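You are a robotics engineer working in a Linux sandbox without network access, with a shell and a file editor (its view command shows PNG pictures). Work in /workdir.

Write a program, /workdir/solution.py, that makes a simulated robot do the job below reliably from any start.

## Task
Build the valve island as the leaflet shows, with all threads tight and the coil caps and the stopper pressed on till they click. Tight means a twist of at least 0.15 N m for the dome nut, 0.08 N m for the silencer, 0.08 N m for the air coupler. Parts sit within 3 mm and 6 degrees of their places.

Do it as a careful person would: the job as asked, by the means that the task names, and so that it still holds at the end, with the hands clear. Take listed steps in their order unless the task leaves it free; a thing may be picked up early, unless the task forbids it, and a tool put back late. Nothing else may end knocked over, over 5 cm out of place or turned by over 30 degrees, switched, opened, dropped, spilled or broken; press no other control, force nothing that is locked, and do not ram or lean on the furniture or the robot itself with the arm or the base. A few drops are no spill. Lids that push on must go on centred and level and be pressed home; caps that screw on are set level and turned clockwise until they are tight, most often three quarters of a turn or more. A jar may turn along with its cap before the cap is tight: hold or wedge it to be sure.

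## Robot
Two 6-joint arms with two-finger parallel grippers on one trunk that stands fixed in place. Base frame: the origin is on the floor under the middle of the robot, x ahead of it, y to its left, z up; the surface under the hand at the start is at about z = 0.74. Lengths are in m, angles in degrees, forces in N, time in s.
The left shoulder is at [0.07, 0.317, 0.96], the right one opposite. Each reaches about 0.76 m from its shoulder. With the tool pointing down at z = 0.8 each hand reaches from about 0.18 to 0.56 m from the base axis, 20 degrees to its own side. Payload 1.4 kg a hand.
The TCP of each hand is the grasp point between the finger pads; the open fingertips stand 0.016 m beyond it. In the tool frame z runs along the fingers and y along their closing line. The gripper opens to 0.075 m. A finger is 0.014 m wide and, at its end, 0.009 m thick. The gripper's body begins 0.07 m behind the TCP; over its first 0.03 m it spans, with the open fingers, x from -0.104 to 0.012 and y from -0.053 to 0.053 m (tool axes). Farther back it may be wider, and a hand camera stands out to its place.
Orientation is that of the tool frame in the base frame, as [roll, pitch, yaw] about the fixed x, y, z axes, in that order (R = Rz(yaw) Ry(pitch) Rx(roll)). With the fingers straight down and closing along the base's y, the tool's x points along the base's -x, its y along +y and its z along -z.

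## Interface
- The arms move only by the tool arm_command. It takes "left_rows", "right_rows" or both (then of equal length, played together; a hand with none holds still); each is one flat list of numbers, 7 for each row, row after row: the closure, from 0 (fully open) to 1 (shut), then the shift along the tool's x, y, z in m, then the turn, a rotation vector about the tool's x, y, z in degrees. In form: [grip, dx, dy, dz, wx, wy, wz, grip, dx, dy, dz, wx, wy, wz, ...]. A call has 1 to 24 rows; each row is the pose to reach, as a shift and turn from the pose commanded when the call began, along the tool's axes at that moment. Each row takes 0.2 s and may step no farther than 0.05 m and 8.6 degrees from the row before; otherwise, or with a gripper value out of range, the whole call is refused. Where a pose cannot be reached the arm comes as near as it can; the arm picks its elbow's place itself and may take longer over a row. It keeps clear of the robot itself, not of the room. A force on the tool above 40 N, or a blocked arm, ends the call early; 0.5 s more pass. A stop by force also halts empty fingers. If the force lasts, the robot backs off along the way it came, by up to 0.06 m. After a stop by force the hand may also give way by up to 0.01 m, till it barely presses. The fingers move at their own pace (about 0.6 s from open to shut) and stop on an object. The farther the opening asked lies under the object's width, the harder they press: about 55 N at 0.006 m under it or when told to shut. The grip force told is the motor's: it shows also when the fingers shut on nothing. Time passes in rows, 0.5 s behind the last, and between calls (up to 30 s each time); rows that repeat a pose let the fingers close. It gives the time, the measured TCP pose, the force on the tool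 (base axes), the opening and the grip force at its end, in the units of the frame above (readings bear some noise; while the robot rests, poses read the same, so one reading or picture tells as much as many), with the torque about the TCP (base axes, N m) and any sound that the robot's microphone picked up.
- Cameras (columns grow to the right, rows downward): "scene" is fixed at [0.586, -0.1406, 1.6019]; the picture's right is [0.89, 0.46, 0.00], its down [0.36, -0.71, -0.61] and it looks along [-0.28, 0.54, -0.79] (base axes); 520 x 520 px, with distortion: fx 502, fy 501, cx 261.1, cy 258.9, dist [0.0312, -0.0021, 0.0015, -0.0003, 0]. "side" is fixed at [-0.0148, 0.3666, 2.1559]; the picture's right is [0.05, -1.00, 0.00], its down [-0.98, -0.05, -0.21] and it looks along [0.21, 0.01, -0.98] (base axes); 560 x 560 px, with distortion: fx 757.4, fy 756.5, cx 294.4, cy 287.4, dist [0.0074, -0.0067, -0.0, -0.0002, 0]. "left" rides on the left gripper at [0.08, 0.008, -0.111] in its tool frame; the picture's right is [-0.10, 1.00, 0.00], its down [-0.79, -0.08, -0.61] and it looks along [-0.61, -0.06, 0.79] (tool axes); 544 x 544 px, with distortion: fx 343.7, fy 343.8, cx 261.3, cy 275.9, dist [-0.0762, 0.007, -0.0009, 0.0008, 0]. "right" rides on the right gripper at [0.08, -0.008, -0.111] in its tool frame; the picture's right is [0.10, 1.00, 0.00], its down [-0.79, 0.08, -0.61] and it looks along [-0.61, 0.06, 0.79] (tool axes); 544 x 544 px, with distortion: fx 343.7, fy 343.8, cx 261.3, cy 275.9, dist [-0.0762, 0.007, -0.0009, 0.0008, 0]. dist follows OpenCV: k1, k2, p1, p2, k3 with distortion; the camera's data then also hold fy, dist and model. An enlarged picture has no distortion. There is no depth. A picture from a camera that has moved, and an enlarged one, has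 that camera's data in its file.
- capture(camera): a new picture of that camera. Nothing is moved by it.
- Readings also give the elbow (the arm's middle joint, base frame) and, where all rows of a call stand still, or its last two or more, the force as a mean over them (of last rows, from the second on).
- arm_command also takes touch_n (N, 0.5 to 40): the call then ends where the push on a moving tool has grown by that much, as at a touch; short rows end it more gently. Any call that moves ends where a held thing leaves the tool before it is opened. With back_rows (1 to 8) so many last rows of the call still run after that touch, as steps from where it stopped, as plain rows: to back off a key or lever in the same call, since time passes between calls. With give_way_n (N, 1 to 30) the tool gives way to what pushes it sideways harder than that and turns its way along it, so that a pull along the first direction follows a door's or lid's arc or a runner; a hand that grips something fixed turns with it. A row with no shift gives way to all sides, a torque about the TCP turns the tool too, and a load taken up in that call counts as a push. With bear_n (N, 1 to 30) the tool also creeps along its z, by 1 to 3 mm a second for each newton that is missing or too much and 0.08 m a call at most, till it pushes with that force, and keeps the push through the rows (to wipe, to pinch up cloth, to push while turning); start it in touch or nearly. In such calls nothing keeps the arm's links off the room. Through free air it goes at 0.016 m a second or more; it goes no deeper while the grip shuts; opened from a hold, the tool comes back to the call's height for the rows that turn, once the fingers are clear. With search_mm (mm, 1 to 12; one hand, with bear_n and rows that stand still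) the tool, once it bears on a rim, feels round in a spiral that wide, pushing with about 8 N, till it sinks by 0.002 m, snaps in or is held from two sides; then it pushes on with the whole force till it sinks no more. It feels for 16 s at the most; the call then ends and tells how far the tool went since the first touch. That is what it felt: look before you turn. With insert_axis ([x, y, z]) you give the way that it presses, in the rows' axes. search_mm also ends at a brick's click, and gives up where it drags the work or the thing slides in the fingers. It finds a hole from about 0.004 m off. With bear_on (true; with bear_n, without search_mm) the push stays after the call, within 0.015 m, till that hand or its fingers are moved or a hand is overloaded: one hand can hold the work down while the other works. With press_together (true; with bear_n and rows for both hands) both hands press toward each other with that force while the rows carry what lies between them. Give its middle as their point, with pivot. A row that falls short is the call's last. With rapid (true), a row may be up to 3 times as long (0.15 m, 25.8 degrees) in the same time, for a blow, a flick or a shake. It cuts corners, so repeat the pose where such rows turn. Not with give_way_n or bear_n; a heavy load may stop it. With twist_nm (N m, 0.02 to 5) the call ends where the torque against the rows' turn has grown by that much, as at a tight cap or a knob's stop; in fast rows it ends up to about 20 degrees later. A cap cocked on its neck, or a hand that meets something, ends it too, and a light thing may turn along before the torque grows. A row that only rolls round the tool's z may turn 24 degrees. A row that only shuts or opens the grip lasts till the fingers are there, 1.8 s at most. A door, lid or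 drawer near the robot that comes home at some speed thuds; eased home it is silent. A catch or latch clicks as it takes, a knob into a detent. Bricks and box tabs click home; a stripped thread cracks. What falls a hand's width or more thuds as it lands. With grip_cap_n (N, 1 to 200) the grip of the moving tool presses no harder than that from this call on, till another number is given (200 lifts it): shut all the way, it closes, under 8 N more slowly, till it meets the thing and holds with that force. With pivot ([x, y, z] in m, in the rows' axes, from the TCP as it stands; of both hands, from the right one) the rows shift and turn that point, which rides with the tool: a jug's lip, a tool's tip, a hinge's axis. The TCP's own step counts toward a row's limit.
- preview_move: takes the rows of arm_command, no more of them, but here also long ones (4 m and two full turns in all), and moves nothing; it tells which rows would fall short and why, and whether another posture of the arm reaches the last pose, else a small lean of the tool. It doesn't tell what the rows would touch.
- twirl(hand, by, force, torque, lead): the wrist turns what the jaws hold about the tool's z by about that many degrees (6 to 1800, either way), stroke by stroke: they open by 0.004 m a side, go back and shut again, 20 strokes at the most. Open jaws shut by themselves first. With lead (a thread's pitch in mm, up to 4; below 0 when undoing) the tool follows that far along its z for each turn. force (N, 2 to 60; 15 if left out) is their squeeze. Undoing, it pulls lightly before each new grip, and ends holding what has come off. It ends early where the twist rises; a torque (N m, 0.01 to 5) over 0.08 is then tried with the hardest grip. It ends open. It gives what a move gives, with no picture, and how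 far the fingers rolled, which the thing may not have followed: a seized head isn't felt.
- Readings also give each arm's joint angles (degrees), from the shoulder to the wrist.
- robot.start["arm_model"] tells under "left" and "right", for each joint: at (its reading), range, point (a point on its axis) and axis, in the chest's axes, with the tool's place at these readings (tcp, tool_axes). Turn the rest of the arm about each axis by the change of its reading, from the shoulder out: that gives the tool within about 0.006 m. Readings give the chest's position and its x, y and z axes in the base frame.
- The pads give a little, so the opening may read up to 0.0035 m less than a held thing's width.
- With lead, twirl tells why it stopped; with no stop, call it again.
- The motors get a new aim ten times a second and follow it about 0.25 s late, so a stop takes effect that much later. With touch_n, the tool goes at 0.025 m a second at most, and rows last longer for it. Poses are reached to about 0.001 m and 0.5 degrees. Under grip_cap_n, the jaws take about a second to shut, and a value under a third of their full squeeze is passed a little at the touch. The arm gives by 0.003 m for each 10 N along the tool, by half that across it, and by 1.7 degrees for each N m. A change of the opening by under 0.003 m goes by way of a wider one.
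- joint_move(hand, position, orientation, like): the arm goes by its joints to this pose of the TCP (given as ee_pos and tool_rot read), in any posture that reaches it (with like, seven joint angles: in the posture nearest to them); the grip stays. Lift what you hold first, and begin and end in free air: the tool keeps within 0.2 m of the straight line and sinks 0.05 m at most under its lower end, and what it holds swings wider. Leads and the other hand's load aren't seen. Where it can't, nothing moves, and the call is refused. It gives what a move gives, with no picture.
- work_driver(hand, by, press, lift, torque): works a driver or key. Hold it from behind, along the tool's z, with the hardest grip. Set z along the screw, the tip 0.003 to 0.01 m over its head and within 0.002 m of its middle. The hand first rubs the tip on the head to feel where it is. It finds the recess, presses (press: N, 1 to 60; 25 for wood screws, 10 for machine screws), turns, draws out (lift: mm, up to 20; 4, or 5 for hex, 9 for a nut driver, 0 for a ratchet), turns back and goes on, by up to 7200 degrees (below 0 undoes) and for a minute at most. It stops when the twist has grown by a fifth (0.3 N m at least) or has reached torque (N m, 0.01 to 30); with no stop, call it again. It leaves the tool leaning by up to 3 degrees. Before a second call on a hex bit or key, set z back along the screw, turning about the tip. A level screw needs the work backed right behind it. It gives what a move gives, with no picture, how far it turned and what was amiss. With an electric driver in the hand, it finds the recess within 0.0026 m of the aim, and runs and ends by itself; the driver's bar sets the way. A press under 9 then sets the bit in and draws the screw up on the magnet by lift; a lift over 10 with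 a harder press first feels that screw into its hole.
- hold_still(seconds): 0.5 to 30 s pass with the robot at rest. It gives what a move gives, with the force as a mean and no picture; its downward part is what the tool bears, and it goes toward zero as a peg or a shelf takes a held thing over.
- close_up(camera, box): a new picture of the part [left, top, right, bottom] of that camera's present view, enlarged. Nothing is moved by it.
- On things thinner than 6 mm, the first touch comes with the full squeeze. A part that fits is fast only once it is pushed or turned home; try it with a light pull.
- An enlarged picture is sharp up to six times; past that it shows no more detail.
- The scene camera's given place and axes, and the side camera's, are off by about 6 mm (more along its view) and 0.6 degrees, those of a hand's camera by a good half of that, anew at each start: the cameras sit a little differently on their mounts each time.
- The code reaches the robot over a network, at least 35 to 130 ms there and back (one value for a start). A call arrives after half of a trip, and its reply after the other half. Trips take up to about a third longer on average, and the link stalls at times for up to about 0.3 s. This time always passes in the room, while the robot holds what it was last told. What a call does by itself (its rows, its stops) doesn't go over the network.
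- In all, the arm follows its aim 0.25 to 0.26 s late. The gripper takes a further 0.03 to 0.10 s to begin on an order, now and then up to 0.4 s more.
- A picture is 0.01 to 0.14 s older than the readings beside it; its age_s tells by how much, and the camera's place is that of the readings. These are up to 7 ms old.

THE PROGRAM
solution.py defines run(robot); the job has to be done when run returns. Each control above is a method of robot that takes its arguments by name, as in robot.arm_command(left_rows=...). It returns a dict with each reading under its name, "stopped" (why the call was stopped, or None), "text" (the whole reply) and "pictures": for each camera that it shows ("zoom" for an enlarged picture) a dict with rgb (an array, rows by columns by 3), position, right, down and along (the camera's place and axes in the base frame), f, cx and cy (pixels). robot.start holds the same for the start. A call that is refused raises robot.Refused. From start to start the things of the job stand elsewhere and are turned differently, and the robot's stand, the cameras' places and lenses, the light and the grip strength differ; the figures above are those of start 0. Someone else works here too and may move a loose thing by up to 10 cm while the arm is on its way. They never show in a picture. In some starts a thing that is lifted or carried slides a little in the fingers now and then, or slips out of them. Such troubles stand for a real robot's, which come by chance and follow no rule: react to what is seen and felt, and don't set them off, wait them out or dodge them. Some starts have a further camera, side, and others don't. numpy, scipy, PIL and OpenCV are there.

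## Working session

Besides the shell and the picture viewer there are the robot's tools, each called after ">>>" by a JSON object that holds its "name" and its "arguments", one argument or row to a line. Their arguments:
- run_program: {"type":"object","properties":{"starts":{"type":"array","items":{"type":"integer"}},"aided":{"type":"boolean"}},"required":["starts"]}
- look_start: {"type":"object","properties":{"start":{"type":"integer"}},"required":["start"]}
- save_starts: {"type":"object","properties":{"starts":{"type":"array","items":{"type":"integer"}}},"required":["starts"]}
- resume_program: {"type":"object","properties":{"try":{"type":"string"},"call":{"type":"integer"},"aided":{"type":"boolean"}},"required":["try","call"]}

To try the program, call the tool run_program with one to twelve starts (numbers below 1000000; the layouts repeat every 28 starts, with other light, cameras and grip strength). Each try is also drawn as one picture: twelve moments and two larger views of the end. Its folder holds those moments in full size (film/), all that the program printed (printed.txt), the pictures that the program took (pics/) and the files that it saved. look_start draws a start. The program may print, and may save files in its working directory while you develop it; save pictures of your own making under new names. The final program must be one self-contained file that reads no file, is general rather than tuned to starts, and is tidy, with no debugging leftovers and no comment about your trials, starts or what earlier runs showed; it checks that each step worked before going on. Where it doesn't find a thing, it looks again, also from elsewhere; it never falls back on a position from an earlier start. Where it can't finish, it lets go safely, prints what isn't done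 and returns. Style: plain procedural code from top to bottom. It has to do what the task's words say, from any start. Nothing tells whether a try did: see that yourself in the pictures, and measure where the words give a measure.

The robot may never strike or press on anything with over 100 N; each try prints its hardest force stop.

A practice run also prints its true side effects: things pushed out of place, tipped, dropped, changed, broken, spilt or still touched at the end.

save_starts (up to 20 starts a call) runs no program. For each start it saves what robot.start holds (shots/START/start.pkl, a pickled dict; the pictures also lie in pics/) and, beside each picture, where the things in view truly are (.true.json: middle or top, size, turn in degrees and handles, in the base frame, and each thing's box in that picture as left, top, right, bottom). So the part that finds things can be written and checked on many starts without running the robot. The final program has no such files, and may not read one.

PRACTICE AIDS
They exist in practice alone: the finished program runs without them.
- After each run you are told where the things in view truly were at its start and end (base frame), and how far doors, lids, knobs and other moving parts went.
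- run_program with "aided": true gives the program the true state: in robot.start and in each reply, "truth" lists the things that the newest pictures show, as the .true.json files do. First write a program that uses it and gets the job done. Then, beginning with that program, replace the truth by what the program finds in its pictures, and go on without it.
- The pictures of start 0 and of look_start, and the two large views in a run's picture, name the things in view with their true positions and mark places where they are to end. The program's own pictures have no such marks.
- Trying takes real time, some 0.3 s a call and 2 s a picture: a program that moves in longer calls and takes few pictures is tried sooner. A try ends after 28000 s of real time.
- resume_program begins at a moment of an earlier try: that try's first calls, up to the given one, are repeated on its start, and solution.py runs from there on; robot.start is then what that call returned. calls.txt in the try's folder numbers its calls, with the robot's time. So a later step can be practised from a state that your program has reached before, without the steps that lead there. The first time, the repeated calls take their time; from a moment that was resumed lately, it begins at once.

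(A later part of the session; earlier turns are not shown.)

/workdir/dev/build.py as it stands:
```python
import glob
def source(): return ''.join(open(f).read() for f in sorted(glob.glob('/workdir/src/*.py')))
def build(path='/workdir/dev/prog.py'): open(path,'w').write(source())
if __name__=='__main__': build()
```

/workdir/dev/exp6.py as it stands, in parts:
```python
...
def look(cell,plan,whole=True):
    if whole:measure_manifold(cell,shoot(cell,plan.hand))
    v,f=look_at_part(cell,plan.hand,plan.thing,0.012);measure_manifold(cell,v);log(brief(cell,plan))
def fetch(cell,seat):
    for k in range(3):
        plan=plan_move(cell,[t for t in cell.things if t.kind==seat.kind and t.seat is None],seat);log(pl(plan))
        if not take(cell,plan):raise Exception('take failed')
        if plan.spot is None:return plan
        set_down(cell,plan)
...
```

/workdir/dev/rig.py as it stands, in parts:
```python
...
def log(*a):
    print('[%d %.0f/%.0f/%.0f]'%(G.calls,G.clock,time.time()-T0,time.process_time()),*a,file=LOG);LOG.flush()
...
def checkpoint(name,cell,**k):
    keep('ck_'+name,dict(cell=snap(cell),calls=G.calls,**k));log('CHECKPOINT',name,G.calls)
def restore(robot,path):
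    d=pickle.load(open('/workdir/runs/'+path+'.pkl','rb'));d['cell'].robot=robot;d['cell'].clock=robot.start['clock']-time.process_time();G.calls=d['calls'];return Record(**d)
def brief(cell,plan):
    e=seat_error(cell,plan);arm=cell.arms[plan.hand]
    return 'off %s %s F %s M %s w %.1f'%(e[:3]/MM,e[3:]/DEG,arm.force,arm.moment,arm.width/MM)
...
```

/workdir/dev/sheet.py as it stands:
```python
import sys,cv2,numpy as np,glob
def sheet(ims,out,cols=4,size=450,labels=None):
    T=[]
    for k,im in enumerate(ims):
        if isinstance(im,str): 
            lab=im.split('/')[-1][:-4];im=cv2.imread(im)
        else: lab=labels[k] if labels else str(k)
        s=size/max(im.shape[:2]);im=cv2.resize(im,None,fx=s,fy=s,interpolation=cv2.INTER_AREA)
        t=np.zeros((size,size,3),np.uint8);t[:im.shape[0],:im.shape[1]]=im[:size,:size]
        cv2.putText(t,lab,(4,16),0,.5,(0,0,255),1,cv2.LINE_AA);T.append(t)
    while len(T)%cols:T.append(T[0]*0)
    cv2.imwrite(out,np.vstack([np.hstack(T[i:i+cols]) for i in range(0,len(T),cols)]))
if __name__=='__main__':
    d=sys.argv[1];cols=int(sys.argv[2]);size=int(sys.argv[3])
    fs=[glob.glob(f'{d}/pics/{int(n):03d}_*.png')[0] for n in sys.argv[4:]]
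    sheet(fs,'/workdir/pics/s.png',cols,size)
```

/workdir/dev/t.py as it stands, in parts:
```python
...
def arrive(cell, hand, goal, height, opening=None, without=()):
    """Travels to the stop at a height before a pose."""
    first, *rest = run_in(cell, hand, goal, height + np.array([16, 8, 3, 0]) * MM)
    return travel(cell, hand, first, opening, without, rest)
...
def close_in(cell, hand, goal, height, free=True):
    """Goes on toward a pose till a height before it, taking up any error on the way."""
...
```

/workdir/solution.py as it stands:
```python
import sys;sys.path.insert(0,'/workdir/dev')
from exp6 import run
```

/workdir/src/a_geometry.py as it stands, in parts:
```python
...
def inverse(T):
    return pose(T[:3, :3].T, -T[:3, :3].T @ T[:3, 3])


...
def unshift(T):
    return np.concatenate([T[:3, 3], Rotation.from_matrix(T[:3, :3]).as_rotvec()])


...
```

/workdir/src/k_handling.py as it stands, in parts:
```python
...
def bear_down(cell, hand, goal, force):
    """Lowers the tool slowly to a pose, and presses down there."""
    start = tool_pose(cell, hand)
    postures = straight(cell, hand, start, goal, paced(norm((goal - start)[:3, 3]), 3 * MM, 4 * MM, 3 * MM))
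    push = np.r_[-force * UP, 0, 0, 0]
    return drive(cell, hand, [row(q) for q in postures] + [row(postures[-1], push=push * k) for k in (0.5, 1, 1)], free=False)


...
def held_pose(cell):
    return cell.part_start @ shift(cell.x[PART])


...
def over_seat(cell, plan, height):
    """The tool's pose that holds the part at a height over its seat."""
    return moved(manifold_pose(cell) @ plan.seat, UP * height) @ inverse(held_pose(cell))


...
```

```bash
cd /workdir; cat src/c_colours.py | cut -c1-160; cat src/d_vision.py
```

```text
# Colour clusters of each stuff, against the table: weight, brightness and two hues, and the root of their covariance.
COLOURS = {
    "table": [(0.01, -1.03, 0.12, -0.23, 0.28, 0.00, 0.17, -0.03, -0.11, 0.16),
              (0.19, -0.71, -0.02, -0.03, 0.23, 0.01, 0.12, 0.02, -0.01, 0.12),
              (2.30, -0.06, -0.01, 0.00, 0.17, 0.00, 0.09, 0.00, -0.01, 0.08)],
    "floor": [(1.00, 0.03, 0.59, 0.06, 0.18, -0.03, 0.10, -0.02, 0.00, 0.10)],
    "hole": [(0.40, -1.63, 0.14, -0.10, 0.18, 0.00, 0.24, -0.03, -0.01, 0.22),
             (0.60, -0.96, 0.10, -0.34, 0.23, 0.02, 0.16, 0.00, 0.01, 0.15)],
    "alu": [(0.13, -0.45, 0.00, -0.16, 0.28, 0.00, 0.11, -0.02, -0.01, 0.10),
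            (0.63, 0.17, 0.18, -0.29, 0.15, 0.00, 0.08, 0.01, -0.01, 0.11),
            (0.23, 0.33, 0.24, -0.11, 0.17, 0.02, 0.09, 0.05, 0.01, 0.10)],
    "steel": [(0.49, -0.48, 0.06, -0.28, 0.20, -0.02, 0.13, 0.06, -0.04, 0.14),
              (0.05, -0.43, 0.43, 0.33, 0.16, -0.03, 0.21, -0.10, 0.32, 0.36),
              (0.46, -0.07, 0.18, -0.28, 0.31, 0.03, 0.10, 0.07, 0.02, 0.12)],
    "white": [(0.50, -0.11, 0.30, 0.22, 0.27, 0.01, 0.09, 0.00, 0.01, 0.10),
              (0.50, 0.34, 0.29, 0.09, 0.12, 0.01, 0.12, -0.01, 0.06, 0.12)],
    "blue": [(0.14, -0.72, -0.70, -1.42, 0.36, 0.09, 0.31, 0.06, 0.22, 0.17),
             (0.86, -0.60, -1.38, -1.94, 0.29, 0.01, 0.29, 0.01, 0.15, 0.09)],
    "brass": [(0.19, -0.67, 1.01, 1.63, 0.25, 0.00, 0.17, 0.03, 0.19, 0.23),
              (0.75, -0.68, 1.32, 2.27, 0.21, 0.00, 0.12, 0.06, 0.09, 0.14),
              (0.07, -0.01, 1.03, 2.17, 0.18, -0.08, 0.18, -0.03, 0.09, 0.20)],
    "green": [(0.18, -0.94, -2.00, 1.53, 0.25, -0.02, 0.28, 0.02, -0.20, 0.10),
              (0.73, -0.42, -2.15, 1.65, 0.15, 0.14, 0.21, -0.10, -0.14, 0.08),
              (0.09, -0.42, -1.78, 1.82, 0.21, 0.11, 0.18, -0.08, -0.13, 0.09)],
    "black": [(0.03, -1.10, 0.75, 0.52, 0.21, 0.07, 0.26, 0.11, 0.35, 0.25),
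              (0.36, -1.16, 0.09, -0.10, 0.22, -0.01, 0.17, 0.00, -0.02, 0.15),
              (0.62, -0.83, 0.20, -0.35, 0.21, 0.03, 0.13, 0.01, -0.04, 0.16)],
    "amber": [(0.75, -0.38, 1.64, 2.25, 0.26, -0.01, 0.11, 0.05, 0.07, 0.14),
              (0.25, -0.43, 1.35, 1.68, 0.34, -0.04, 0.21, -0.02, 0.27, 0.15)],
    "orange": [(0.42, -0.83, 2.31, 1.82, 0.20, 0.05, 0.17, 0.13, 0.26, 0.15),
               (0.58, -0.31, 2.33, 2.09, 0.14, -0.03, 0.12, -0.06, 0.11, 0.18)],
    "copper": [(0.92, -0.36, 1.79, 2.01, 0.21, -0.01, 0.08, 0.04, 0.02, 0.09),
               (0.08, -0.28, 1.56, 1.66, 0.18, -0.01, 0.14, 0.04, 0.13, 0.14)],
    "red": [(1.00, -0.73, 2.63, 0.20, 0.26, 0.04, 0.21, -0.01, 0.05, 0.14)],
    "wood": [(0.25, -0.57, 1.23, 1.48, 0.25, -0.01, 0.18, 0.01, 0.18, 0.13),
             (0.75, 0.01, 1.14, 1.46, 0.14, -0.06, 0.17, -0.06, 0.06, 0.12)],
    "rubber": [(1.00, -0.66, 0.50, 0.25, 0.18, 0.02, 0.11, 0.01, -0.01, 0.13)],
    "slate": [(0.20, -0.73, -0.02, -0.32, 0.17, -0.01, 0.11, -0.01, -0.01, 0.14),
              (0.80, -0.31, 0.01, -0.43, 0.11, 0.01, 0.09, 0.02, -0.01, 0.10)],
}


# ---------------------------------------------------------------- pictures

STUFFS = {name: k for k, name in enumerate(COLOURS)}
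SHADE_BINS = np.array([[-2.8, 1.2, 32], [-2.0, 3.6, 56], [-3.0, 3.6, 56]])
CHROMA_KNEE = 0.12


def colour_table():
    """For each stuff and each binned colour: how well it fits, from 0 to 1 for the stuff that fits best."""
    axes = [low + (np.arange(n) + 0.5) * (high - low) / n for low, high, n in SHADE_BINS]
    colours = np.stack(np.meshgrid(*axes, indexing="ij"), -1).reshape(-1, 3)
    density = np.zeros((len(COLOURS), len(colours)), np.float32)
    for k, clusters in enumerate(COLOURS.values()):
        for weight, *numbers in clusters:
            root = np.zeros((3, 3))
            root[np.tril_indices(3)] = numbers[3:]
            offset = (colours - numbers[:3]) @ np.linalg.inv(root).T
            density[k] += weight / np.diag(root).prod() * (1 + (offset ** 2).sum(1) / 8) ** -5.5
    return density / np.maximum(density.max(0), 1e-3)


FITS = colour_table()
LOG_FITS = np.log(FITS + 0.03)


def shades(rgb, table_colour):
    """Brightness and two hues of each pixel, as measured against the table's colour."""
    u = np.log((np.asarray(rgb, np.float32) / np.float32(table_colour)) + 0.06) - np.float32(np.log(1.06))
    return np.stack([u.mean(-1), np.arcsinh((u[..., 0] - u[..., 1]) / CHROMA_KNEE),
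                     np.arcsinh((u[..., 1] - u[..., 2]) / CHROMA_KNEE)], -1)


def colour_codes(rgb, table_colour):
    low, high, n = SHADE_BINS.T.astype(np.float32)
    k = np.clip((shades(rgb, table_colour) - low) / (high - low) * n, 0, n - 1).astype(np.int32)
    return (k[..., 0] * int(n[1]) + k[..., 1]) * int(n[2]) + k[..., 2]


def view_of(picture):
    """A picture with its camera: pose in the base frame, lens, and a mask of the pixels to pass over."""
    u, _, vt = np.linalg.svd(np.array([picture["right"], picture["down"], picture["along"]]).T)
    rgb = np.ascontiguousarray(picture["rgb"], np.uint8)
    return Record(pose=pose(u @ vt, picture["position"]), rgb=rgb, hidden=np.zeros(rgb.shape[:2], np.uint8),
                  f=np.array([picture["f"], picture.get("fy", picture["f"])]), c=np.array([picture["cx"], picture["cy"]]),
                  dist=np.array(picture.get("dist", np.zeros(5)), float), table=None)


def project(view, points):
    """Pixels of points given in the camera's frame."""
    z = np.maximum(points[..., 2], 1e-2)
    x, y = points[..., 0] / z, points[..., 1] / z
    if view.dist.any():
        k1, k2, p1, p2, k3 = view.dist
        r = np.minimum(x * x + y * y, 2.0)
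        gain = 1 + r * (k1 + r * (k2 + r * k3))
        x, y = x * gain + p1 * 2 * x * y + p2 * (r + 2 * x * x), y * gain + p1 * (r + 2 * y * y) + p2 * 2 * x * y
    return np.clip(np.stack([x, y], -1) * view.f + view.c, -2e4, 2e4)


def pixels_of(view, points):
    return project(view, apply(inverse(view.pose), points))


def rays_of(view, pixels):
    """Unit rays through pixels, in the camera's frame."""
    plain = ((np.asarray(pixels, float).reshape(-1, 2) - view.c) / view.f).reshape(-1, 1, 2)
    rays = np.c_[cv2.undistortPoints(plain, np.eye(3), view.dist).reshape(-1, 2), np.ones(len(plain))]
    return rays / norm(rays)[:, None]


def on_level(view, pixels, height):
    """Where the rays through pixels meet a level plane."""
    rays = rays_of(view, pixels) @ view.pose[:3, :3].T
    return view.pose[:3, 3] + rays * ((height - view.pose[2, 3]) / np.minimum(rays[:, 2:], -1e-3))


def in_sight(view, pixels, border=0):
    rows, columns = view.hidden.shape
    inside = (pixels >= border).all(-1) & (pixels < [columns - 1 - border, rows - 1 - border]).all(-1)
    x, y = np.clip(pixels[..., 0], 0, columns - 1), np.clip(pixels[..., 1], 0, rows - 1)
    return inside & (view.hidden[y.astype(int), x.astype(int)] == 0)


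def sample(image, pixels):
    pixels = pixels.astype(np.float32)
    return cv2.remap(image, pixels[..., 0], pixels[..., 1], cv2.INTER_LINEAR, borderMode=cv2.BORDER_REPLICATE)


def cut_out(view, low, high, scale):
    """The part of a view between two pixels, at another scale; what lies outside of it is masked."""
    size = tuple(int(n) for n in np.maximum(np.ceil((high - low) * scale), 2))
    warp = np.c_[np.eye(2) * scale, -low * scale]
    first = np.clip(low - 8, 0, np.array(view.hidden.shape[::-1]) - 2).astype(int)
    last = np.maximum(high + 8, first + 2).astype(int)
    rgb = view.rgb[first[1]:last[1], first[0]:last[0]]
    if scale < 0.8:
        rgb = cv2.GaussianBlur(rgb, (0, 0), 0.4 / scale)
    rgb = cv2.warpAffine(rgb, np.c_[np.eye(2) * scale, (first - low) * scale], size, borderMode=cv2.BORDER_REPLICATE)
    hidden = cv2.warpAffine(view.hidden, warp, size, flags=cv2.INTER_NEAREST, borderValue=1)
    return Record(pose=view.pose, rgb=rgb, hidden=hidden, f=view.f * scale, c=(view.c - low) * scale,
                  dist=view.dist, table=view.table)


def paint(canvas, view, shape, T, value=None):
    """Draws a model at the pose T, each pixel holding the number of its stuff."""
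    T = inverse(view.pose) @ T
    points = apply(T, shape.points)
    if points[:, 2].max() < 0.02:
        return canvas
    pixels = np.round(project(view, points) * 16).astype(np.int32)
    eye = -T[:3, 3] @ T[:3, :3]
    in_front = shape.parting[..., :3] @ eye > shape.parting[..., 3]
    for i in np.argsort(-in_front.sum(1)):
        solid = shape.solids[i]
        outline = cv2.convexHull(pixels[shape.ends[i]:shape.ends[i + 1]])
        cv2.fillConvexPoly(canvas, outline, value or STUFFS[solid.stuff], cv2.LINE_8, 4)
        for k, (owner, _, on_top) in enumerate(shape.rims if len(solid.holes) and not value else (), len(shape.solids)):
            if owner == i and (eye[2] > solid.z1 if on_top else eye[2] < solid.z0):
                cv2.fillConvexPoly(canvas, pixels[shape.ends[k]:shape.ends[k + 1]], STUFFS["hole"], cv2.LINE_8, 4)
    return canvas


def paint_things(view, things):
    canvas = np.zeros(view.hidden.shape, np.uint8)
    low = lambda thing: apply(thing.pose, MODELS[thing.kind].corners)[:, 2].min()
    for thing in sorted(things, key=lambda t: 20 * low(t) - norm(t.pose[:3, 3] - view.pose[:3, 3])):
        shape = MODELS[thing.kind]
        middle = apply(inverse(view.pose) @ thing.pose, shape.middle)
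        reach = 2.5 * shape.radius * view.f[0] / max(middle[2], 0.01)
        pixel = project(view, middle)
        if (pixel > -reach).all() and (pixel < np.array(canvas.shape[::-1]) + reach).all():
            paint(canvas, view, shape, thing.pose)
    return canvas


# ---------------------------------------------------------------- matching a model by its colours

def evidence_near(view, shape, middle, reach, others, extra=0.0):
    """A patch round a place, with each pixel's vote for each stuff as against what is known to be there."""
    at = apply(inverse(view.pose), middle)
    per_metre = view.f[0] * norm(at) / max(at[2], 0.02) ** 2
    scale = min(1.5, np.clip(shape.radius / (1.3 * MM), 17, 60) / (shape.radius * per_metre))
    half = (1.15 * shape.radius + reach + extra) * per_metre + 5 / scale
    centre, size = project(view, at), np.array(view.hidden.shape[::-1])
    slack = reach * per_metre + 5 / scale
    patch = cut_out(view, np.clip(centre - half, -slack, size), np.clip(centre + half, 0, size + slack), scale)
    codes = colour_codes(patch.rgb, patch.table)
    known = paint_things(patch, others)
    plain = np.maximum(LOG_FITS[STUFFS["table"], codes], LOG_FITS[STUFFS["floor"], codes] - 1)
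    votes = LOG_FITS[:, codes] - np.where(known > 0, np.maximum(LOG_FITS[known, codes], plain), plain) - 0.6
    votes = np.where(known > 0, np.maximum(votes, -1.0), votes)
    votes[:, patch.hidden > 0] = -0.1
    patch.votes, patch.codes, patch.known, patch.per_metre = votes.astype(np.float32), codes, known, per_metre * scale
    return patch


def slide(patch, shape, T, reach):
    """The best place for a pose within some pixels of where it is; gives the votes won and the pose."""
    rows, columns = patch.hidden.shape
    canvas = paint(np.zeros((rows, columns), np.uint8), patch, shape, T)
    canvas[:reach] = canvas[-reach:] = canvas[:, :reach] = canvas[:, -reach:] = 0
    inside = np.flatnonzero(canvas)
    if not len(inside):
        return -1e9, T
    stride = 1 + reach // 7
    dx, dy = (grid.ravel() for grid in np.meshgrid(*[np.arange(-(reach // stride), reach // stride + 1) * stride] * 2))
    cells = canvas.ravel()[inside].astype(np.int32) * (rows * columns) + inside
    thin = 1 + len(cells) * len(dx) // 150000 * 2
    scores = patch.votes.ravel()[cells[::thin] + (dy * columns + dx)[:, None]].sum(1) * thin
    k = scores.argmax()
    if dx[k] or dy[k]:
        middle = apply(T, shape.middle)
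        T = moved(T, on_level(patch, pixels_of(patch, middle) + [dx[k], dy[k]], middle[2])[0] - middle)
    return float(scores[k]), T


def match(patch, shape, starts, reach, spread, rounds):
    """Slides each start over the patch, then varies the best in height, tilt and turn by about spread."""
    score, T = max((slide(patch, shape, T, max(int(reach * patch.per_metre), 2)) for T in starts), key=lambda r: r[0])
    score, T = slide(patch, shape, T, 2)
    random = np.random.default_rng(0)
    spread, total = np.asarray(spread, float), np.zeros(4)
    toll = 0.01 * abs(score)
    for k in range(rounds):
        step = random.normal(size=4) * (random.random(4) < 0.6) * 0.7 * 0.15 ** (k / rounds)
        middle = apply(T, shape.middle)
        rise, *angles = step * spread
        ray = middle - patch.pose[:3, 3]
        trial = pose(p=middle + ray * rise / min(ray[2], -0.3 * norm(ray))) @ shift([0, 0, 0, *angles]) @ moved(T, -middle)
        won, trial = slide(patch, shape, trial, 2)
        if won - toll * ((total + step) ** 2).sum() > score - toll * (total ** 2).sum():
            score, T, total = won, trial, total + step
    return score, T


def judge(patch, shape, T):
    """How much of a model is in plain view, how well its colours fit, and how far they spill past its outline."""
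    canvas = paint(np.zeros(patch.hidden.shape, np.uint8), patch, shape, T)
    whole = cv2.contourArea(cv2.convexHull(pixels_of(patch, apply(T, shape.corners)).astype(np.float32)))
    fits = FITS[canvas, patch.codes]
    covered = (patch.known > 0) & (FITS[patch.known, patch.codes] >= fits)
    open_ = (canvas > 0) & (patch.hidden == 0) & ~covered
    if open_.sum() < 12:
        return Record(seen=0.0, fit=0.0, spill=1.0, worth=0.0)
    kernel = np.ones((3, 3), np.uint8)
    ring = (cv2.dilate(canvas, kernel, iterations=4) > 0) & (cv2.dilate(canvas, kernel, iterations=1) == 0)
    spill = (patch.votes[STUFFS[shape.sign[0]]][ring] > 1.5).mean() if ring.any() else 0.0
    votes = patch.votes[(canvas[canvas > 0],) + np.nonzero(canvas)].sum()
    return Record(seen=open_.sum() / max(whole, (canvas > 0).sum()), fit=np.sqrt(fits[open_]).mean(), spill=spill,
                  worth=votes / (patch.per_metre * MM) ** 2)


# ---------------------------------------------------------------- fitting a model to edges

def cast(bodies, rays):
    """Depth, and (body, solid, face) of what each ray hits. A body is (pose in the camera's frame, solids)."""
    depth, label = np.full(len(rays), np.inf), np.full((len(rays), 3), -1)
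    for i, (T, solids) in enumerate(bodies):
        eye, directions = -T[:3, 3] @ T[:3, :3], rays @ T[:3, :3]
        for j, solid in enumerate(solids):
            to_middle = solid.middle - eye
            clear = to_middle @ to_middle - solid.radius ** 2
            k = np.flatnonzero(directions @ to_middle > np.sqrt(clear)) if clear > 0 else np.arange(len(rays))
            if not len(k):
                continue
            facing = directions[k] @ solid.normals.T
            t = (solid.offsets - solid.normals @ eye) / np.where(facing == 0, 1e-12, facing)
            entries = np.where(facing < 0, t, -np.inf)
            face, near = entries.argmax(1), entries.max(1)
            hit = (near < np.where(facing >= 0, t, np.inf).min(1)) & (near > 0) & (near < depth[k])
            if solid.round is not None:
                face = np.minimum(face, 2)
            for x, y, r, floor in solid.holes:
                top = norm(eye[:2] + directions[k, :2] * t[:, :1] - [x, y]) < r
                bottom = (norm(eye[:2] + directions[k, :2] * t[:, 1:2] - [x, y]) < r) & (floor <= solid.z0)
                face = np.where((top & (face == 0)) | (bottom & (face == 1)), 99, face)
                hit &= ~(top & bottom)
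            k = k[hit]
            depth[k] = near[hit]
            label[k] = np.c_[np.full(len(k), i), np.full(len(k), j), face[hit]]
    return depth, label


def outline(solid, eye, step):
    """Points, with their tangents, on all lines of a solid that may show as edges."""
    lines, circles = [], []
    if solid.round is None:
        for k in range(len(solid.a)):
            lines += [(solid.a[k - 1], solid.a[k]), (solid.b[k - 1], solid.b[k]), (solid.a[k], solid.b[k])]
    else:
        x, y, r0, r1 = solid.round
        circles += [(x, y, r0, solid.z0), (x, y, r1, solid.z1)]
        at_eye = r0 + (r1 - r0) * (eye[2] - solid.z0) / (solid.z1 - solid.z0)
        half = np.arccos(np.clip(at_eye / (np.hypot(eye[0] - x, eye[1] - y) + 1e-9), -0.999, 0.999))
        for angle in np.arctan2(eye[1] - y, eye[0] - x) + np.array([-half, half]):
            c, s = np.cos(angle), np.sin(angle)
            lines.append((np.array([x + r0 * c, y + r0 * s, solid.z0]), np.array([x + r1 * c, y + r1 * s, solid.z1])))
    for x, y, r, floor in solid.holes:
        circles += [(x, y, r, z) for z in (solid.z1, solid.z0)[:1 + (floor <= solid.z0)]]
    points, tangents = [], []
    for a, b in lines:
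        n = max(int(norm(b - a) / step), 1)
        points.append(a + (b - a) * ((np.arange(n) + 0.5) / n)[:, None])
        tangents.append(np.tile((b - a) / norm(b - a), (n, 1)))
    for x, y, r, z in circles:
        rim = circle(max(int(2 * np.pi * r / step), 10))
        points.append(np.c_[(x, y) + r * rim, np.full(len(rim), z)])
        tangents.append(np.c_[-rim[:, 1], rim[:, 0], np.zeros(len(rim))])
    return np.vstack(points), np.vstack(tangents)


def visible_edges(view, T, solids, others, count=None):
    """The edge points of a model that the camera should see, each with the stuff on its two sides."""
    eye = inverse(T)[:3, 3]
    parts = [outline(s, eye, 4 * norm(eye - s.middle) / view.f[0]) for s in solids[:count]]
    owner = np.concatenate([np.full(len(p), j) for j, (p, _) in enumerate(parts)])
    points, tangents = np.vstack([p for p, _ in parts]), np.vstack([t for _, t in parts])
    seen = apply(T, points)
    pixels = project(view, seen)
    keep = (seen[:, 2] > 0.02) & in_sight(view, pixels, 3)
    if keep.sum() < 8:
        return None
    points, tangents, owner, seen, pixels = (a[keep] for a in (points, tangents, owner, seen, pixels))
    along = project(view, apply(T, points + 1e-4 * tangents)) - pixels
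    across = np.c_[-along[:, 1], along[:, 0]] / (norm(along)[:, None] + 1e-12)
    aside = across * np.maximum(1.2, 2.5e-4 * view.f[0] / seen[:, 2])[:, None]
    depth, label = cast([(T, solids), *others], rays_of(view, np.vstack([pixels - aside, pixels + aside])))
    depth, label = depth.reshape(2, -1), label.reshape(2, -1, 3)
    own = (label[..., 0] == 0) & (label[..., 1] == owner)
    nearest = norm(seen) - 2 * MM
    bulge = np.array([0 if s.round is None else s.round[2] / 2 for s in solids])[owner]
    keep = (label[0] != label[1]).any(1) & own.any(0) & (own | (depth > nearest)).all(0) & (depth > nearest - bulge).all(0)
    if keep.sum() < 8:
        return None
    flip = ~own[0] | (own[1] & (label[0, :, 2] > label[1, :, 2]))
    across[flip] *= -1
    outer = np.where(flip[:, None], label[0], label[1])
    stuffs = np.array([STUFFS[s.stuff] for s in solids] + [0])
    hole = (outer[:, 0] == 0) & (outer[:, 2] == 99)
    same = (outer[:, 0] == 0) & (stuffs[np.where(outer[:, 0] == 0, outer[:, 1], -1)] == stuffs[owner])
    return Record(points=points[keep], pixels=pixels[keep], across=across[keep], stuff=stuffs[owner][keep],
                  hole=hole[keep], same=same[keep])


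def find_steps(view, edges, reach):
    """Looks across each edge for steps in colour, and rates them by their strength and by the stuff inside."""
    offsets = np.arange(-reach - 3, reach + 3.01, 0.5)
    line = edges.pixels[:, None] + offsets[None, :, None] * edges.across[:, None]
    along = np.c_[edges.across[:, 1], -edges.across[:, 0]][:, None]
    image = view.rgb.astype(np.float32)
    colours = sum(sample(image, line + k * along) for k in (-1, 0, 1)) / 3
    change = colours[:, 8:-4] - colours[:, 4:-8]
    strength = norm(change) / (colours[:, 6:-6].mean(2) * 0.25 + 0.2 * np.mean(view.table))
    strength *= ~edges.hole[:, None] | (change.sum(2) < 0)
    before, here, after = strength[:, :-2], strength[:, 1:-1], strength[:, 2:]
    fine = np.clip(0.5 * (before - after) / np.minimum(before - 2 * here + after, -1e-6), -0.5, 0.5)
    fits = np.sqrt(FITS[edges.stuff[:, None], colour_codes(colours, view.table)])
    inside, outside = fits[:, 2:-12], fits[:, 12:-2]
    likely = (0.2 + 0.8 * inside) * np.where(edges.same[:, None], 1, 1 - 0.6 * outside)
    edges.at = offsets[7:-7] + fine / 2
    edges.score = ((here > before) & (here >= after)) * here ** 2 / (here ** 2 + 0.09) * np.sqrt(np.minimum(here, 2) / 2) * likely
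    return edges


def fit_edges(view, T, solids, others, prior, start, blur, count=None):
    """Moves a model (pose T in the camera's frame) onto the picture's edges, held by a prior about start.

    Gives the pose, the information and pull of the edges there, and the share of edges that were found.
    """
    for blurs in ([blur] * 3 + [blur * 0.7] * 3, np.geomspace(max(blur * 0.6, 1), 1, 6), [1, 0.8, 0.8, 0.8]):
        edges = visible_edges(view, T, solids, others, count)
        if edges is None:
            return None
        find_steps(view, edges, int(2.5 * blurs[0]) + 1)
        misfit = lambda x: ((project(view, apply(T @ shift(x), edges.points)) - edges.pixels) * edges.across).sum(1)
        x, home = np.zeros(6), unshift(inverse(T) @ start)
        J = slope(misfit, x)
        for sigma in blurs:
            gaps = edges.at - misfit(x)[:, None]
            votes = edges.score * np.exp(-0.5 * (gaps / sigma) ** 2)
            total = votes.sum(1)
            gap, found = (votes * gaps).sum(1) / (total + 1e-9), total / (total + 0.1)
            weight = found * np.where(edges.hole, 2, 1) / sigma ** 2 / 4
            H, pull = J.T @ (J * weight[:, None]), J.T @ (weight * gap)
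            step = np.linalg.solve(H + prior, pull + prior @ (home - x))
            x += step
        T = T @ shift(x)
    return Record(pose=T, H=H, pull=pull - H @ step, quality=np.average(found, weights=0.05 + (edges.hole | ~edges.same)), support=found.sum(), edges=edges)
```

```bash
cd /workdir; cat src/g_finding.py; cat dev/util.py
```

```text
# ---------------------------------------------------------------- finding things

WANTED = {"gasket": 3, "valve": 3, "bar": 1, "nut": 2, "coil": 3, "cap": 3, "silencer": 2, "coupler": 1, "stopper": 1}
SUPPORTS = {"long rest": 6 * MM, "wide rest": 6 * MM, "holder": 16 * MM, "manifold": PLATE * MM}
SEARCH_ORDER = (("long rest", "wide rest", "holder", "driver"),
                ("gasket", "valve", "nut", "coil", "cap", "silencer", "coupler", "stopper"), ("bar",))


def table_colour(view, places):
    """The commonest of the brighter colours at some places on the table."""
    pixels = pixels_of(view, places)
    pixels = pixels[in_sight(view, pixels)].astype(int)
    if len(pixels) < 150:
        return None
    colours = cv2.blur(view.rgb, (3, 3))[pixels[:, 1], pixels[:, 0]].astype(float) + 1
    logs = np.log(colours)
    features = np.c_[logs.mean(1) / 0.2, np.diff(logs) / 0.02]
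    near = norm(features[:, None] - features[::7]) < 1
    bright = logs[::7].mean(1) > np.percentile(logs.mean(1), 90) - 0.6
    return np.median(colours[near[:, (near.sum(0) * bright).argmax()]], 0)


def resting(shape, up, yaw=0.0):
    """A model's pose with one of its own directions up, its lowest point at height 0."""
    R = turn(2, yaw) @ Rotation.align_vectors([UP], [up / norm(up)])[0].as_matrix()
    return pose(R, [0, 0, -(shape.corners @ R[2]).min()])


def resting_poses(kind):
    """Groups of poses, one group for each way that a thing may stand or lie."""
    shape = MODELS[kind]
    step = np.clip(9 * MM / shape.radius, 5 * DEG, 20 * DEG)
    groups = []
    for up in [UP, *shape.lying][kind == "driver":]:
        repeats = shape.symmetry if abs(up[2]) == 1 or kind == "bar" else 1
        yaws = np.arange(0, 2 * np.pi / repeats - 1e-6, step) if repeats else [0]
        groups.append([spun(resting(shape, up), yaw, np.zeros(3)) for yaw in yaws])
    return groups


RESTING = {kind: resting_poses(kind) for kind in MODELS}


def middle_of(thing):
    return apply(thing.pose, MODELS[thing.kind].middle)


def support_levels(view, pixel, things):
    """The heights at which something seen at a pixel may stand."""
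    levels = []
    for thing in things:
        if thing.kind in SUPPORTS:
            own = apply(inverse(thing.pose), on_level(view, pixel, TABLE + SUPPORTS[thing.kind] + 5 * MM)[0])
            if (abs(own[:2]) < MODELS[thing.kind].corners[:, :2].max(0) + 5 * MM).all():
                levels.append(TABLE + SUPPORTS[thing.kind])
    return [TABLE] + levels


def snap_to_edges(view, thing, things, doubt):
    """Refines a thing's pose on the edges in a view, and gives their quality; doubt is along and about the base axes."""
    shape, to_camera = MODELS[thing.kind], inverse(view.pose)
    middle = middle_of(thing)
    centre, per_metre = pixels_of(view, middle), view.f[0] / norm(middle - view.pose[:3, 3])
    half = 1.6 * (shape.radius + 5 * MM) * per_metre + 10
    scale = min(np.clip(45 / shape.radius, 1.4 / MM, 3 / MM) / per_metre, 2.0)
    patch = cut_out(view, np.maximum(centre - half, 0), np.minimum(centre + half, len(view.rgb)), scale)
    near = [(to_camera @ t.pose, MODELS[t.kind].solids) for t in things
            if t.kind != "leaflet" and norm(middle_of(t) - middle) < shape.radius + MODELS[t.kind].radius + 0.04]
    T = to_camera @ thing.pose
    prior = np.linalg.inv(spread_about(thing.pose, middle, doubt))
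    fit = fit_edges(patch, T, shape.solids, near, prior, T, np.clip(1.2 * MM * per_metre * scale, 2, 4))
    if fit is None:
        return 0.0
    thing.pose = view.pose @ fit.pose
    return fit.quality


def explain_blob(view, kind, pixel, things):
    """The best pose of one kind of thing for a blob of its tell-tale colour."""
    shape = MODELS[kind]
    marks = [s for s in shape.solids if s.stuff in shape.sign]
    anchor = np.average([s.middle for s in marks], 0, [s.radius ** 2 for s in marks])
    reach = 7 * MM + 0.35 * max(s.radius for s in marks)
    middle = on_level(view, pixel, TABLE + anchor[2])[0]
    patch = evidence_near(view, shape, middle, reach, things, norm(anchor - shape.middle) + 6 * MM)
    found = []
    for level in [TABLE] if kind in SUPPORTS else support_levels(view, pixel, things):
        for k, group in enumerate(RESTING[kind]):
            height = level + apply(group[0], anchor)[2]
            at = on_level(view, pixel, height)[0]
            starts = [moved(T, at - apply(T, anchor)) for T in group]
            score, T = match(patch, shape, starts, reach, [0, 0, 0, 0], 0)
            found.append((score * (0.93 if k else 1) * (1 if level == TABLE else 0.98), k, T))
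    found.sort(key=lambda entry: -entry[0])
    if found[0][0] <= 0:
        return None
    results = []
    for score, k, T in [entry for entry in found[:2] if entry[0] > 0.8 * found[0][0]]:
        score, T = match(patch, shape, [T], 2 * MM, [0, 0, 0, 6 * MM / shape.radius], 14)
        results.append((score * (0.93 if k else 1), T))
    thing = Record(kind=kind, pose=max(results, key=lambda r: r[0])[1], seat=None)
    thing.rating, thing.edges = judge(patch, shape, thing.pose), 0.0
    if thing.rating.fit < 0.45 or thing.rating.spill > 0.5:
        return None
    if kind in WANTED and crowded(thing, things):
        leaning = Record(**vars(thing))
        leaning.pose = match(patch, shape, [thing.pose], 2 * MM, [6 * MM, *[min(8 * MM / shape.radius, 0.2)] * 3], 60)[1]
        leaning.edges = snap_to_edges(view, leaning, things, np.r_[2 * MM, 2 * MM, 3 * MM, [min(5 * MM / shape.radius, 0.15)] * 3]) - 0.06
    thing.edges = snap_to_edges(view, thing, things, [2 * MM, 2 * MM, 0.3 * MM, 0.005, 0.005, 3 * MM / shape.radius])
    if kind in WANTED and crowded(thing, things) and "leaning" in locals() and leaning.edges > thing.edges:
        thing = leaning
    thing.rating = judge(patch, shape, thing.pose)
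    return thing


def convincing(rating):
    return rating.seen > 0.3 and rating.fit > 0.62 + 0.15 * (1 - rating.seen) and rating.spill < 0.3 and rating.worth > 0


def merit(thing):
    return thing.rating.worth * thing.rating.fit ** 2 * (0.2 + thing.edges) ** 2


def rate(view, thing, others, reach=0.0):
    """Judges a thing in a view, after sliding it by up to reach onto its colours."""
    shape = MODELS[thing.kind]
    patch = evidence_near(view, shape, middle_of(thing), reach + 2 * MM, others)
    T = match(patch, shape, [thing.pose], reach, [0, 0, 0, 0], 0)[1] if reach else thing.pose
    return judge(patch, shape, T), T


def blobs(view, codes, stuff, things, bench):
    """Middles of the blobs of one stuff that lie on the table and that no known thing explains."""
    least = 400 if stuff in ("wood", "slate", "rubber") else 150 if stuff == "black" else 14
    known = paint_things(view, things)
    fits = FITS[STUFFS[stuff], codes]
    kernel = np.ones((3, 3), np.uint8)
    explained = cv2.dilate(((known > 0) & (FITS[known, codes] > 0.2 * fits)).astype(np.uint8), kernel)
    explained |= cv2.dilate((known == STUFFS[stuff]).astype(np.uint8), kernel, iterations=2)
    explained |= paint_things(view, [t for t in things if t.kind == "leaflet"])
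    mask = cv2.morphologyEx(((fits > 0.45) & (explained == 0) & (view.hidden == 0)).astype(np.uint8), cv2.MORPH_OPEN, kernel)
    _, _, boxes, middles = cv2.connectedComponentsWithStats(mask)
    for area, pixel in zip(boxes[1:, 4], middles[1:]):
        place = on_level(view, pixel, TABLE + 0.01)[0]
        per_metre = view.f[0] / norm(place - view.pose[:3, 3])
        x, y, _ = apply(inverse(bench), place)
        if least < area / (per_metre * MM) ** 2 < 16000 and abs(x) < 0.62 and -0.2 < y < 0.42:
            yield pixel


def discover(view, things, bench, groups=SEARCH_ORDER):
    """New things that a view shows, besides the known ones."""
    codes = colour_codes(cv2.blur(view.rgb, (3, 3)), view.table)
    new = []
    for kinds in groups:
        guesses = []
        for stuff in sorted({MODELS[kind].sign[0] for kind in kinds}):
            for pixel in blobs(view, codes, stuff, things + new, bench):
                guesses += [explain_blob(view, kind, pixel, things + new) for kind in kinds if stuff in MODELS[kind].sign]
        for guess in sorted((g for g in guesses if g and convincing(g.rating)), key=lambda g: -merit(g)):
            guess.rating = rate(view, guess, things + new)[0]
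            if convincing(guess.rating):
                new.append(guess)
    return new


def plate_places(view, middle, reach):
    """Poses, best first, at which a plate of the manifold's size stands out from the table within reach of a place."""
    cell_size = 5 * MM
    marks = np.arange(-reach - 0.16, reach + 0.16, cell_size)
    places = np.stack(np.meshgrid(middle[0] + marks, middle[1] + marks, [TABLE + PLATE * MM]), -1)[:, :, 0]
    pixels = pixels_of(view, places)
    codes = colour_codes(sample(cv2.blur(view.rgb, (5, 5)), pixels), view.table)
    votes = np.tanh(LOG_FITS[STUFFS["alu"], codes] - LOG_FITS[STUFFS["table"], codes] + 0.5) * (FITS[STUFFS["alu"], codes] > 0.05)
    votes = (np.maximum(votes, -0.3) * in_sight(view, pixels)).astype(np.float32)
    near = (norm((places - middle)[..., :2]) < reach).astype(np.uint8)
    x, y = np.meshgrid(*[np.arange(-34, 35) * cell_size] * 2)
    peaks = []
    for yaw in np.arange(0, 180, 3) * DEG:
        outside = np.maximum(abs(x * np.cos(yaw) + y * np.sin(yaw)) - 0.135, abs(y * np.cos(yaw) - x * np.sin(yaw)) - 0.042)
        kernel = np.where(outside < 0, 1, -1.0 * ((outside > 0.008) & (outside < 0.035))).astype(np.float32)
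        _, height, _, (i, j) = cv2.minMaxLoc(cv2.filter2D(votes, -1, kernel, borderType=cv2.BORDER_CONSTANT), near)
        peaks.append((height, pose(turn(2, yaw), [*places[j, i, :2], TABLE])))
    poses = [T for _, T in sorted(peaks, key=lambda peak: -peak[0])]
    return [T for k, T in enumerate(poses) if all(norm((T - other)[:3, 3]) > 0.03 for other in poses[:k])]


def find_manifold(view, middle, reach, error, things=()):
    """The manifold within reach of a place, with the quality of its edges; the camera may be off by the angle error."""
    shape, to_camera = MODELS["manifold"], inverse(view.pose)
    prior = np.diag(np.array([0.02, 0.02, 0.3 * error, error, error, 0.1]) ** -2.0)
    best = Record(quality=0.0)
    for place in plate_places(view, middle, reach)[:4]:
        patch = evidence_near(view, shape, place[:3, 3], 0.025, things)
        for T in (place, spun(place, np.pi)):
            T = to_camera @ match(patch, shape, [T], 0.02, [0.2 * error, 0.7 * error, 0.7 * error, 2 * DEG], 30)[1]
            for blur in (7, 4):
                fit = fit_edges(view, T, shape.solids, [], prior, T, blur)
                if fit is not None and fit.support > 100:
                    T, best = fit.pose, max(best, fit, key=lambda fit: fit.quality)
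        if best.quality > 0.7:
            break
    return Record(kind="manifold", pose=view.pose @ best.pose, seat=np.eye(4), quality=best.quality) if best.quality > 0.5 else None


def bench_of(work):
    """The manifold's frame, turned so that y points away from the robot."""
    return work if work[0, 1] > 0 else spun(work, np.pi)


def find_leaflet(view, things):
    """The leaflet stands beyond the work and faces it; it is told from the wall by the table before its foot."""
    work = things[0].pose
    away = work[:3, 1] * np.sign(work[0, 1])
    heading = np.arctan2(away[1], away[0]) - np.pi / 2
    along = np.linspace(-0.2, 0.2, 41)[:, None] * [1, 0, 0]
    paper = np.vstack([along + [0, 0.15 * k, 0.26 * k] for k in (0.02, 0.05, 0.3, 0.6, 0.95)])
    table = np.vstack([along + [0, y, 0] for y in (-0.008, -0.02)]
                      + [[[x, y, 0] for x in (-0.22, -0.24, 0.22, 0.24) for y in np.linspace(-0.01, 0.02, 6)]])
    poses = np.array([pose(turn(2, heading), work[:3, 3]) @ pose(turn(2, angle * DEG), [x, y, 0]) for angle in range(-24, 25, 3)
                      for x in np.arange(-0.16, 0.161, 0.01) for y in np.arange(0.24, 0.42, 0.008)])
    codes = colour_codes(cv2.blur(view.rgb, (5, 5)), view.table)
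    votes = np.tanh(LOG_FITS[STUFFS["white"], codes] - LOG_FITS[STUFFS["table"], codes]) * (view.hidden == 0)
    scores = 0
    for points, sign in ((paper, 1), (table, -2)):
        pixels = pixels_of(view, points @ poses[:, :3, :3].transpose(0, 2, 1) + poses[:, None, :3, 3])
        scores = scores + sign * (sample(votes.astype(np.float32), pixels) * in_sight(view, pixels)).sum(1)
    return Record(kind="leaflet", pose=poses[scores.argmax()], seat=None)


# ---------------------------------------------------------------- things as obstacles

def columns_of(thing):
    """Upright columns that hold a thing: x, y, cosine and sine of the turn, half sizes, rounding, top, bottom."""
    solids, T = MODELS[thing.kind].solids, thing.pose
    if thing.kind == "leaflet":
        solids = [block(-211, 211, 150 * k / 8, 220, 0, 260 * (k + 1) / 8, "white") for k in range(8)]
    columns = []
    for solid in solids:
        corners = apply(T, solid.corners)
        if solid.round is not None and abs(T[2, 2]) > 0.99:
            columns.append([*corners.mean(0)[:2], 1, 0, 0, 0, solid.round[2:].max(), corners[:, 2].max(), 0])
            continue
        (x, y), (w, h), angle = cv2.minAreaRect((corners[:, :2] / MM).astype(np.float32))
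        columns.append([x * MM, y * MM, np.cos(angle * DEG), np.sin(angle * DEG), w * MM / 2, h * MM / 2, 0, corners[:, 2].max(), 0])
    return np.array(columns)


def gap_to(columns, points):
    """How far each point is from the nearest column."""
    dx, dy = points[..., :1] - columns[:, 0], points[..., 1:2] - columns[:, 1]
    a = abs(dx * columns[:, 2] + dy * columns[:, 3]) - columns[:, 4]
    b = abs(dy * columns[:, 2] - dx * columns[:, 3]) - columns[:, 5]
    aside = np.hypot(np.maximum(a, 0), np.maximum(b, 0)) + np.minimum(np.maximum(a, b), 0) - columns[:, 6]
    beyond = np.maximum(points[..., 2:] - columns[:, 7], columns[:, 8] - points[..., 2:])
    return np.maximum(aside, beyond).min(-1, initial=1.0)


def crowded(thing, things):
    """Whether a thing lies so near another that it may rest on it."""
    others = [columns_of(t) for t in things if t is not thing and t.kind != "leaflet"]
    corners = apply(thing.pose, MODELS[thing.kind].corners)
    points = np.vstack([corners + (corners[::-1] - corners) * k for k in np.linspace(0, 0.5, 8)]) * [1, 1, 0]
    return bool(others) and gap_to(np.vstack(others), points).min() < 2 * MM
import sys,pickle,json,time,glob,os;sys.path.insert(0,'/workdir/dev')
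import build;build.build()
from prog import *
import prog
from sheet import sheet
np.set_printoptions(precision=2,suppress=True,linewidth=170)
KIND={'valve manifold':'manifold','valve gasket':'gasket','air valve':'valve','solenoid coil':'coil','clamp bar':'bar','coil cap':'cap','dome nut':'nut','silencer':'silencer','air coupler':'coupler'}
def tthing(t):
    k=KIND[t['name']];m=MODELS[k];R=turn(2,t['yaw']*DEG);p=np.array(t['centre'])-R@m.middle;p[2]=t['foot_top_z'][0];return Record(kind=k,pose=pose(R,p),tilt=t['tilt'],centre=np.array(t['centre']),seat=None)
def truth(k):
    out={}
    for f in glob.glob(f'/workdir/shots/{k%28}/pics/*.true.json'):
        for t in json.load(open(f))['things']:
            if t['name'] in KIND:out[tuple(t['centre'])]=tthing(t)
    return sorted(out.values(),key=lambda t:t.kind!='manifold')
def overlay(v,things,k=1,text=True):
    im=cv2.resize(v.rgb[:,:,::-1],None,fx=k,fy=k,interpolation=cv2.INTER_CUBIC);u=Record(**vars(v));u.f=v.f*k;u.c=(v.c+.5)*k-.5
    for t in things:
        c=paint(np.zeros(im.shape[:2],np.uint8),u,MODELS[t.kind],t.pose);e=(cv2.dilate(c,np.ones((2,2)))!=cv2.erode(c,np.ones((2,2))));im[e]=(255,0,255)
        if text and e.any():
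            p=pixels_of(u,middle_of(t));r=getattr(t,'rating',None);cv2.putText(im,t.kind+('' if r is None else ' %d/%d'%(r.fit*100,r.spill*100)),(int(p[0])+8,int(p[1])-8),0,.5,(0,255,255),1,cv2.LINE_AA)
    return im
def show_edges(v,e,k=1):
    im=cv2.resize(v.rgb[:,:,::-1],None,fx=k,fy=k,interpolation=cv2.INTER_CUBIC)
    for p in e.pixels: cv2.circle(im,tuple(int(round(((x+.5)*k-.5)*16)) for x in p),10,(0,0,255),-1,cv2.LINE_AA,4)
    return im
sys.modules['prog']=prog
def unpack(u):
    v=Record(**vars(u));v.rgb=cv2.imdecode(u.rgb,1);v.hidden=cv2.imdecode(u.hidden,0);return v
def mload(run,n):
    d=pickle.load(open(f'/workdir/runs/{run}/m/{n:03d}.pkl','rb'));d['view']=unpack(d['view']);return Record(**d)
def fit_image(v,fit,k=1):
    im=cv2.resize(v.rgb[:,:,::-1],None,fx=k,fy=k,interpolation=cv2.INTER_CUBIC)
    if fit is not None:
        for p in project(v,apply(fit.pose,fit.edges.points)):cv2.circle(im,tuple(int(round(((x+.5)*k-.5)*16)) for x in p),11,(255,0,255),-1,cv2.LINE_AA,4)
    return im
def pfile(f):
    p=json.load(open(f[:-3]+'json'));p['rgb']=cv2.imread(f)[:,:,::-1];return view_of(p)
def mosaic(run):
    lens=pfile(f'/workdir/runs/{run}/pics/000_scene.png');tiles=[]
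    for f in sorted(glob.glob(f'/workdir/runs/{run}/pics/*.png'),key=lambda f:int(f.split('/')[-1].split('_')[0])):
        if '/000_' in f:continue
        t=pfile(f)
        if norm(t.pose[:3,3]-lens.pose[:3,3])>.01:break
        tiles.append(t)
    v=piece_together(lens,tiles);cell=Record(arms={h:Record(q=FOLDED+[SIDE[h]*PARKED,0,0,0,0,0]) for h in SIDE});hide_robot(cell,v)
    v.table=table_colour(v, table_places(pose(p=on_level(lens, lens.c, TABLE)[0]), (-0.22, 0.22), (-0.22, 0.22), 0.008));return v
RUNS=sorted(os.path.basename(d) for d in glob.glob('/workdir/runs/01[01]_*'))
def drives(run):
    f=open(f'/workdir/runs/{run}/drives.pkl','rb');out=[]
    while 1:
        try:out.append(Record(**pickle.load(f)))
        except EOFError:return out
```

```bash
cd /workdir; cat > dev/exp8.py <<'E'
from exp6 import *
@guarded
def run(robot):
    cell=restore(robot,'015_start24/ck_d6').cell
    seat=STEPS[3][0]
    plan=fetch(cell,seat);hand=plan.hand;checkpoint('held',cell,plan=plan)
    log('held',unshift(inverse(plan.grasp.held)@inverse(held_pose(cell))))
    arrive(cell,hand,over_seat(cell,plan,seat.entry),25*MM,without=[plan.thing]);look(cell,plan,True)
    close_in(cell,hand,over_seat(cell,plan,seat.entry),8*MM);look(cell,plan,False)
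    checkpoint('over',cell,plan=plan)
    close_in(cell,hand,over_seat(cell,plan,seat.entry),-6*MM,False);log(brief(cell,plan));look(cell,plan,False)
    checkpoint('in',cell,plan=plan)
    bear_down(cell,plan.hand,over_seat(cell,plan,0),3);look(cell,plan,False)
    checkpoint('down',cell,plan=plan)
    log('q',cell.arms[hand].q/DEG)
E
echo "import sys;sys.path.insert(0,'/workdir/dev')
from exp8 import run" > solution.py
```

```text
(no output)
```

>>> {"name": "resume_program", "arguments": {
  "try": "015_start24",
  "call": 228
}}

```text
start 24: the program ran to its end; ended at 335 s after 0 calls; force stops 0; side effects: none; picture: runs/016_start24/film.png
truly, at the start (base frame, m): valve manifold middle [0.361, 0.357, 0.776], turned -89.0 degrees; valve gasket middle [0.38, 0.531, 0.741], turned 81.0 degrees; air valve middle [0.483, 0.692, 0.764], turned 18.0 degrees; solenoid coil middle [0.259, 0.499, 0.753], turned 61.0 degrees; valve gasket middle [0.462, 0.484, 0.741], turned -73.0 degrees; air valve middle [0.493, 0.574, 0.764], turned 39.0 degrees; solenoid coil middle [0.443, 0.092, 0.753], turned 119.0 degrees; valve gasket middle [0.354, 0.742, 0.741], turned -104.0 degrees; air valve middle [0.654, 0.415, 0.764], turned 162.0 degrees; solenoid coil middle [0.41, 0.169, 0.753], turned -164.0 degrees; clamp bar middle [0.329, 0.633, 0.75], turned 7.0 degrees; coil cap middle [0.28, 0.211, 0.747], turned -160.0 degrees; coil cap middle [0.467, 0.012, 0.747], turned 76.0 degrees; coil cap middle [0.289, 0.029, 0.747], turned 169.0 degrees; dome nut middle [0.508, 0.184, 0.746], turned -71.0 degrees; dome nut middle [0.303, 0.167, 0.746], turned 45.0 degrees
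truly, at the end (base frame, m): valve manifold middle [0.361, 0.357, 0.776], turned -89.0 degrees; valve gasket middle [0.349, 0.31, 0.765], turned 91.0 degrees; air valve middle [0.362, 0.325, 0.778], turned 26.0 degrees; solenoid coil middle [0.259, 0.499, 0.753], turned 61.0 degrees; valve gasket middle [0.34, 0.388, 0.765], turned -86.0 degrees; air valve middle [0.361, 0.403, 0.791], turned -89.0 degrees; solenoid coil middle [0.443, 0.092, 0.753], turned 119.0 degrees; valve gasket middle [0.345, 0.366, 0.772], turned -86.0 degrees; air valve middle [0.347, 0.294, 0.797], turned -62.0 degrees; solenoid coil middle [0.41, 0.169, 0.753], turned -164.0 degrees; clamp bar middle [0.348, 0.356, 0.809], turned 90.0 degrees; coil cap middle [0.28, 0.211, 0.747], turned -160.0 degrees; coil cap middle [0.467, 0.012, 0.747], turned 76.0 degrees; coil cap middle [0.289, 0.029, 0.747], turned 169.0 degrees; dome nut middle [0.508, 0.184, 0.746], turned -71.0 degrees; dome nut middle [0.303, 0.167, 0.746], turned 45.0 degrees
st):
  File "/workdir/dev/rig.py", line 64, in run
    try:f(Proxy(robot))
        ~^^^^^^^^^^^^^^
  File "/workdir/dev/exp8.py", line 4, in run
    cell=restore(robot,'015_start24/ck_d6').cell
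         ~~~~~~~^^^^^^^^^^^^^^^^^^^^^^^^^^^
  File "/workdir/dev/rig.py", line 71, in restore
    d=pickle.load(open('/workdir/runs/'+path+'.pkl','rb'));d['cell'].robot=robot;d['cell'].clock=robot.start['clock']-time.process_time();G.calls=d['calls'];return Record(**d)
                                                                                                 ~~~~~~~~~~~^^^^^^^^^
KeyError: 'clock'
```

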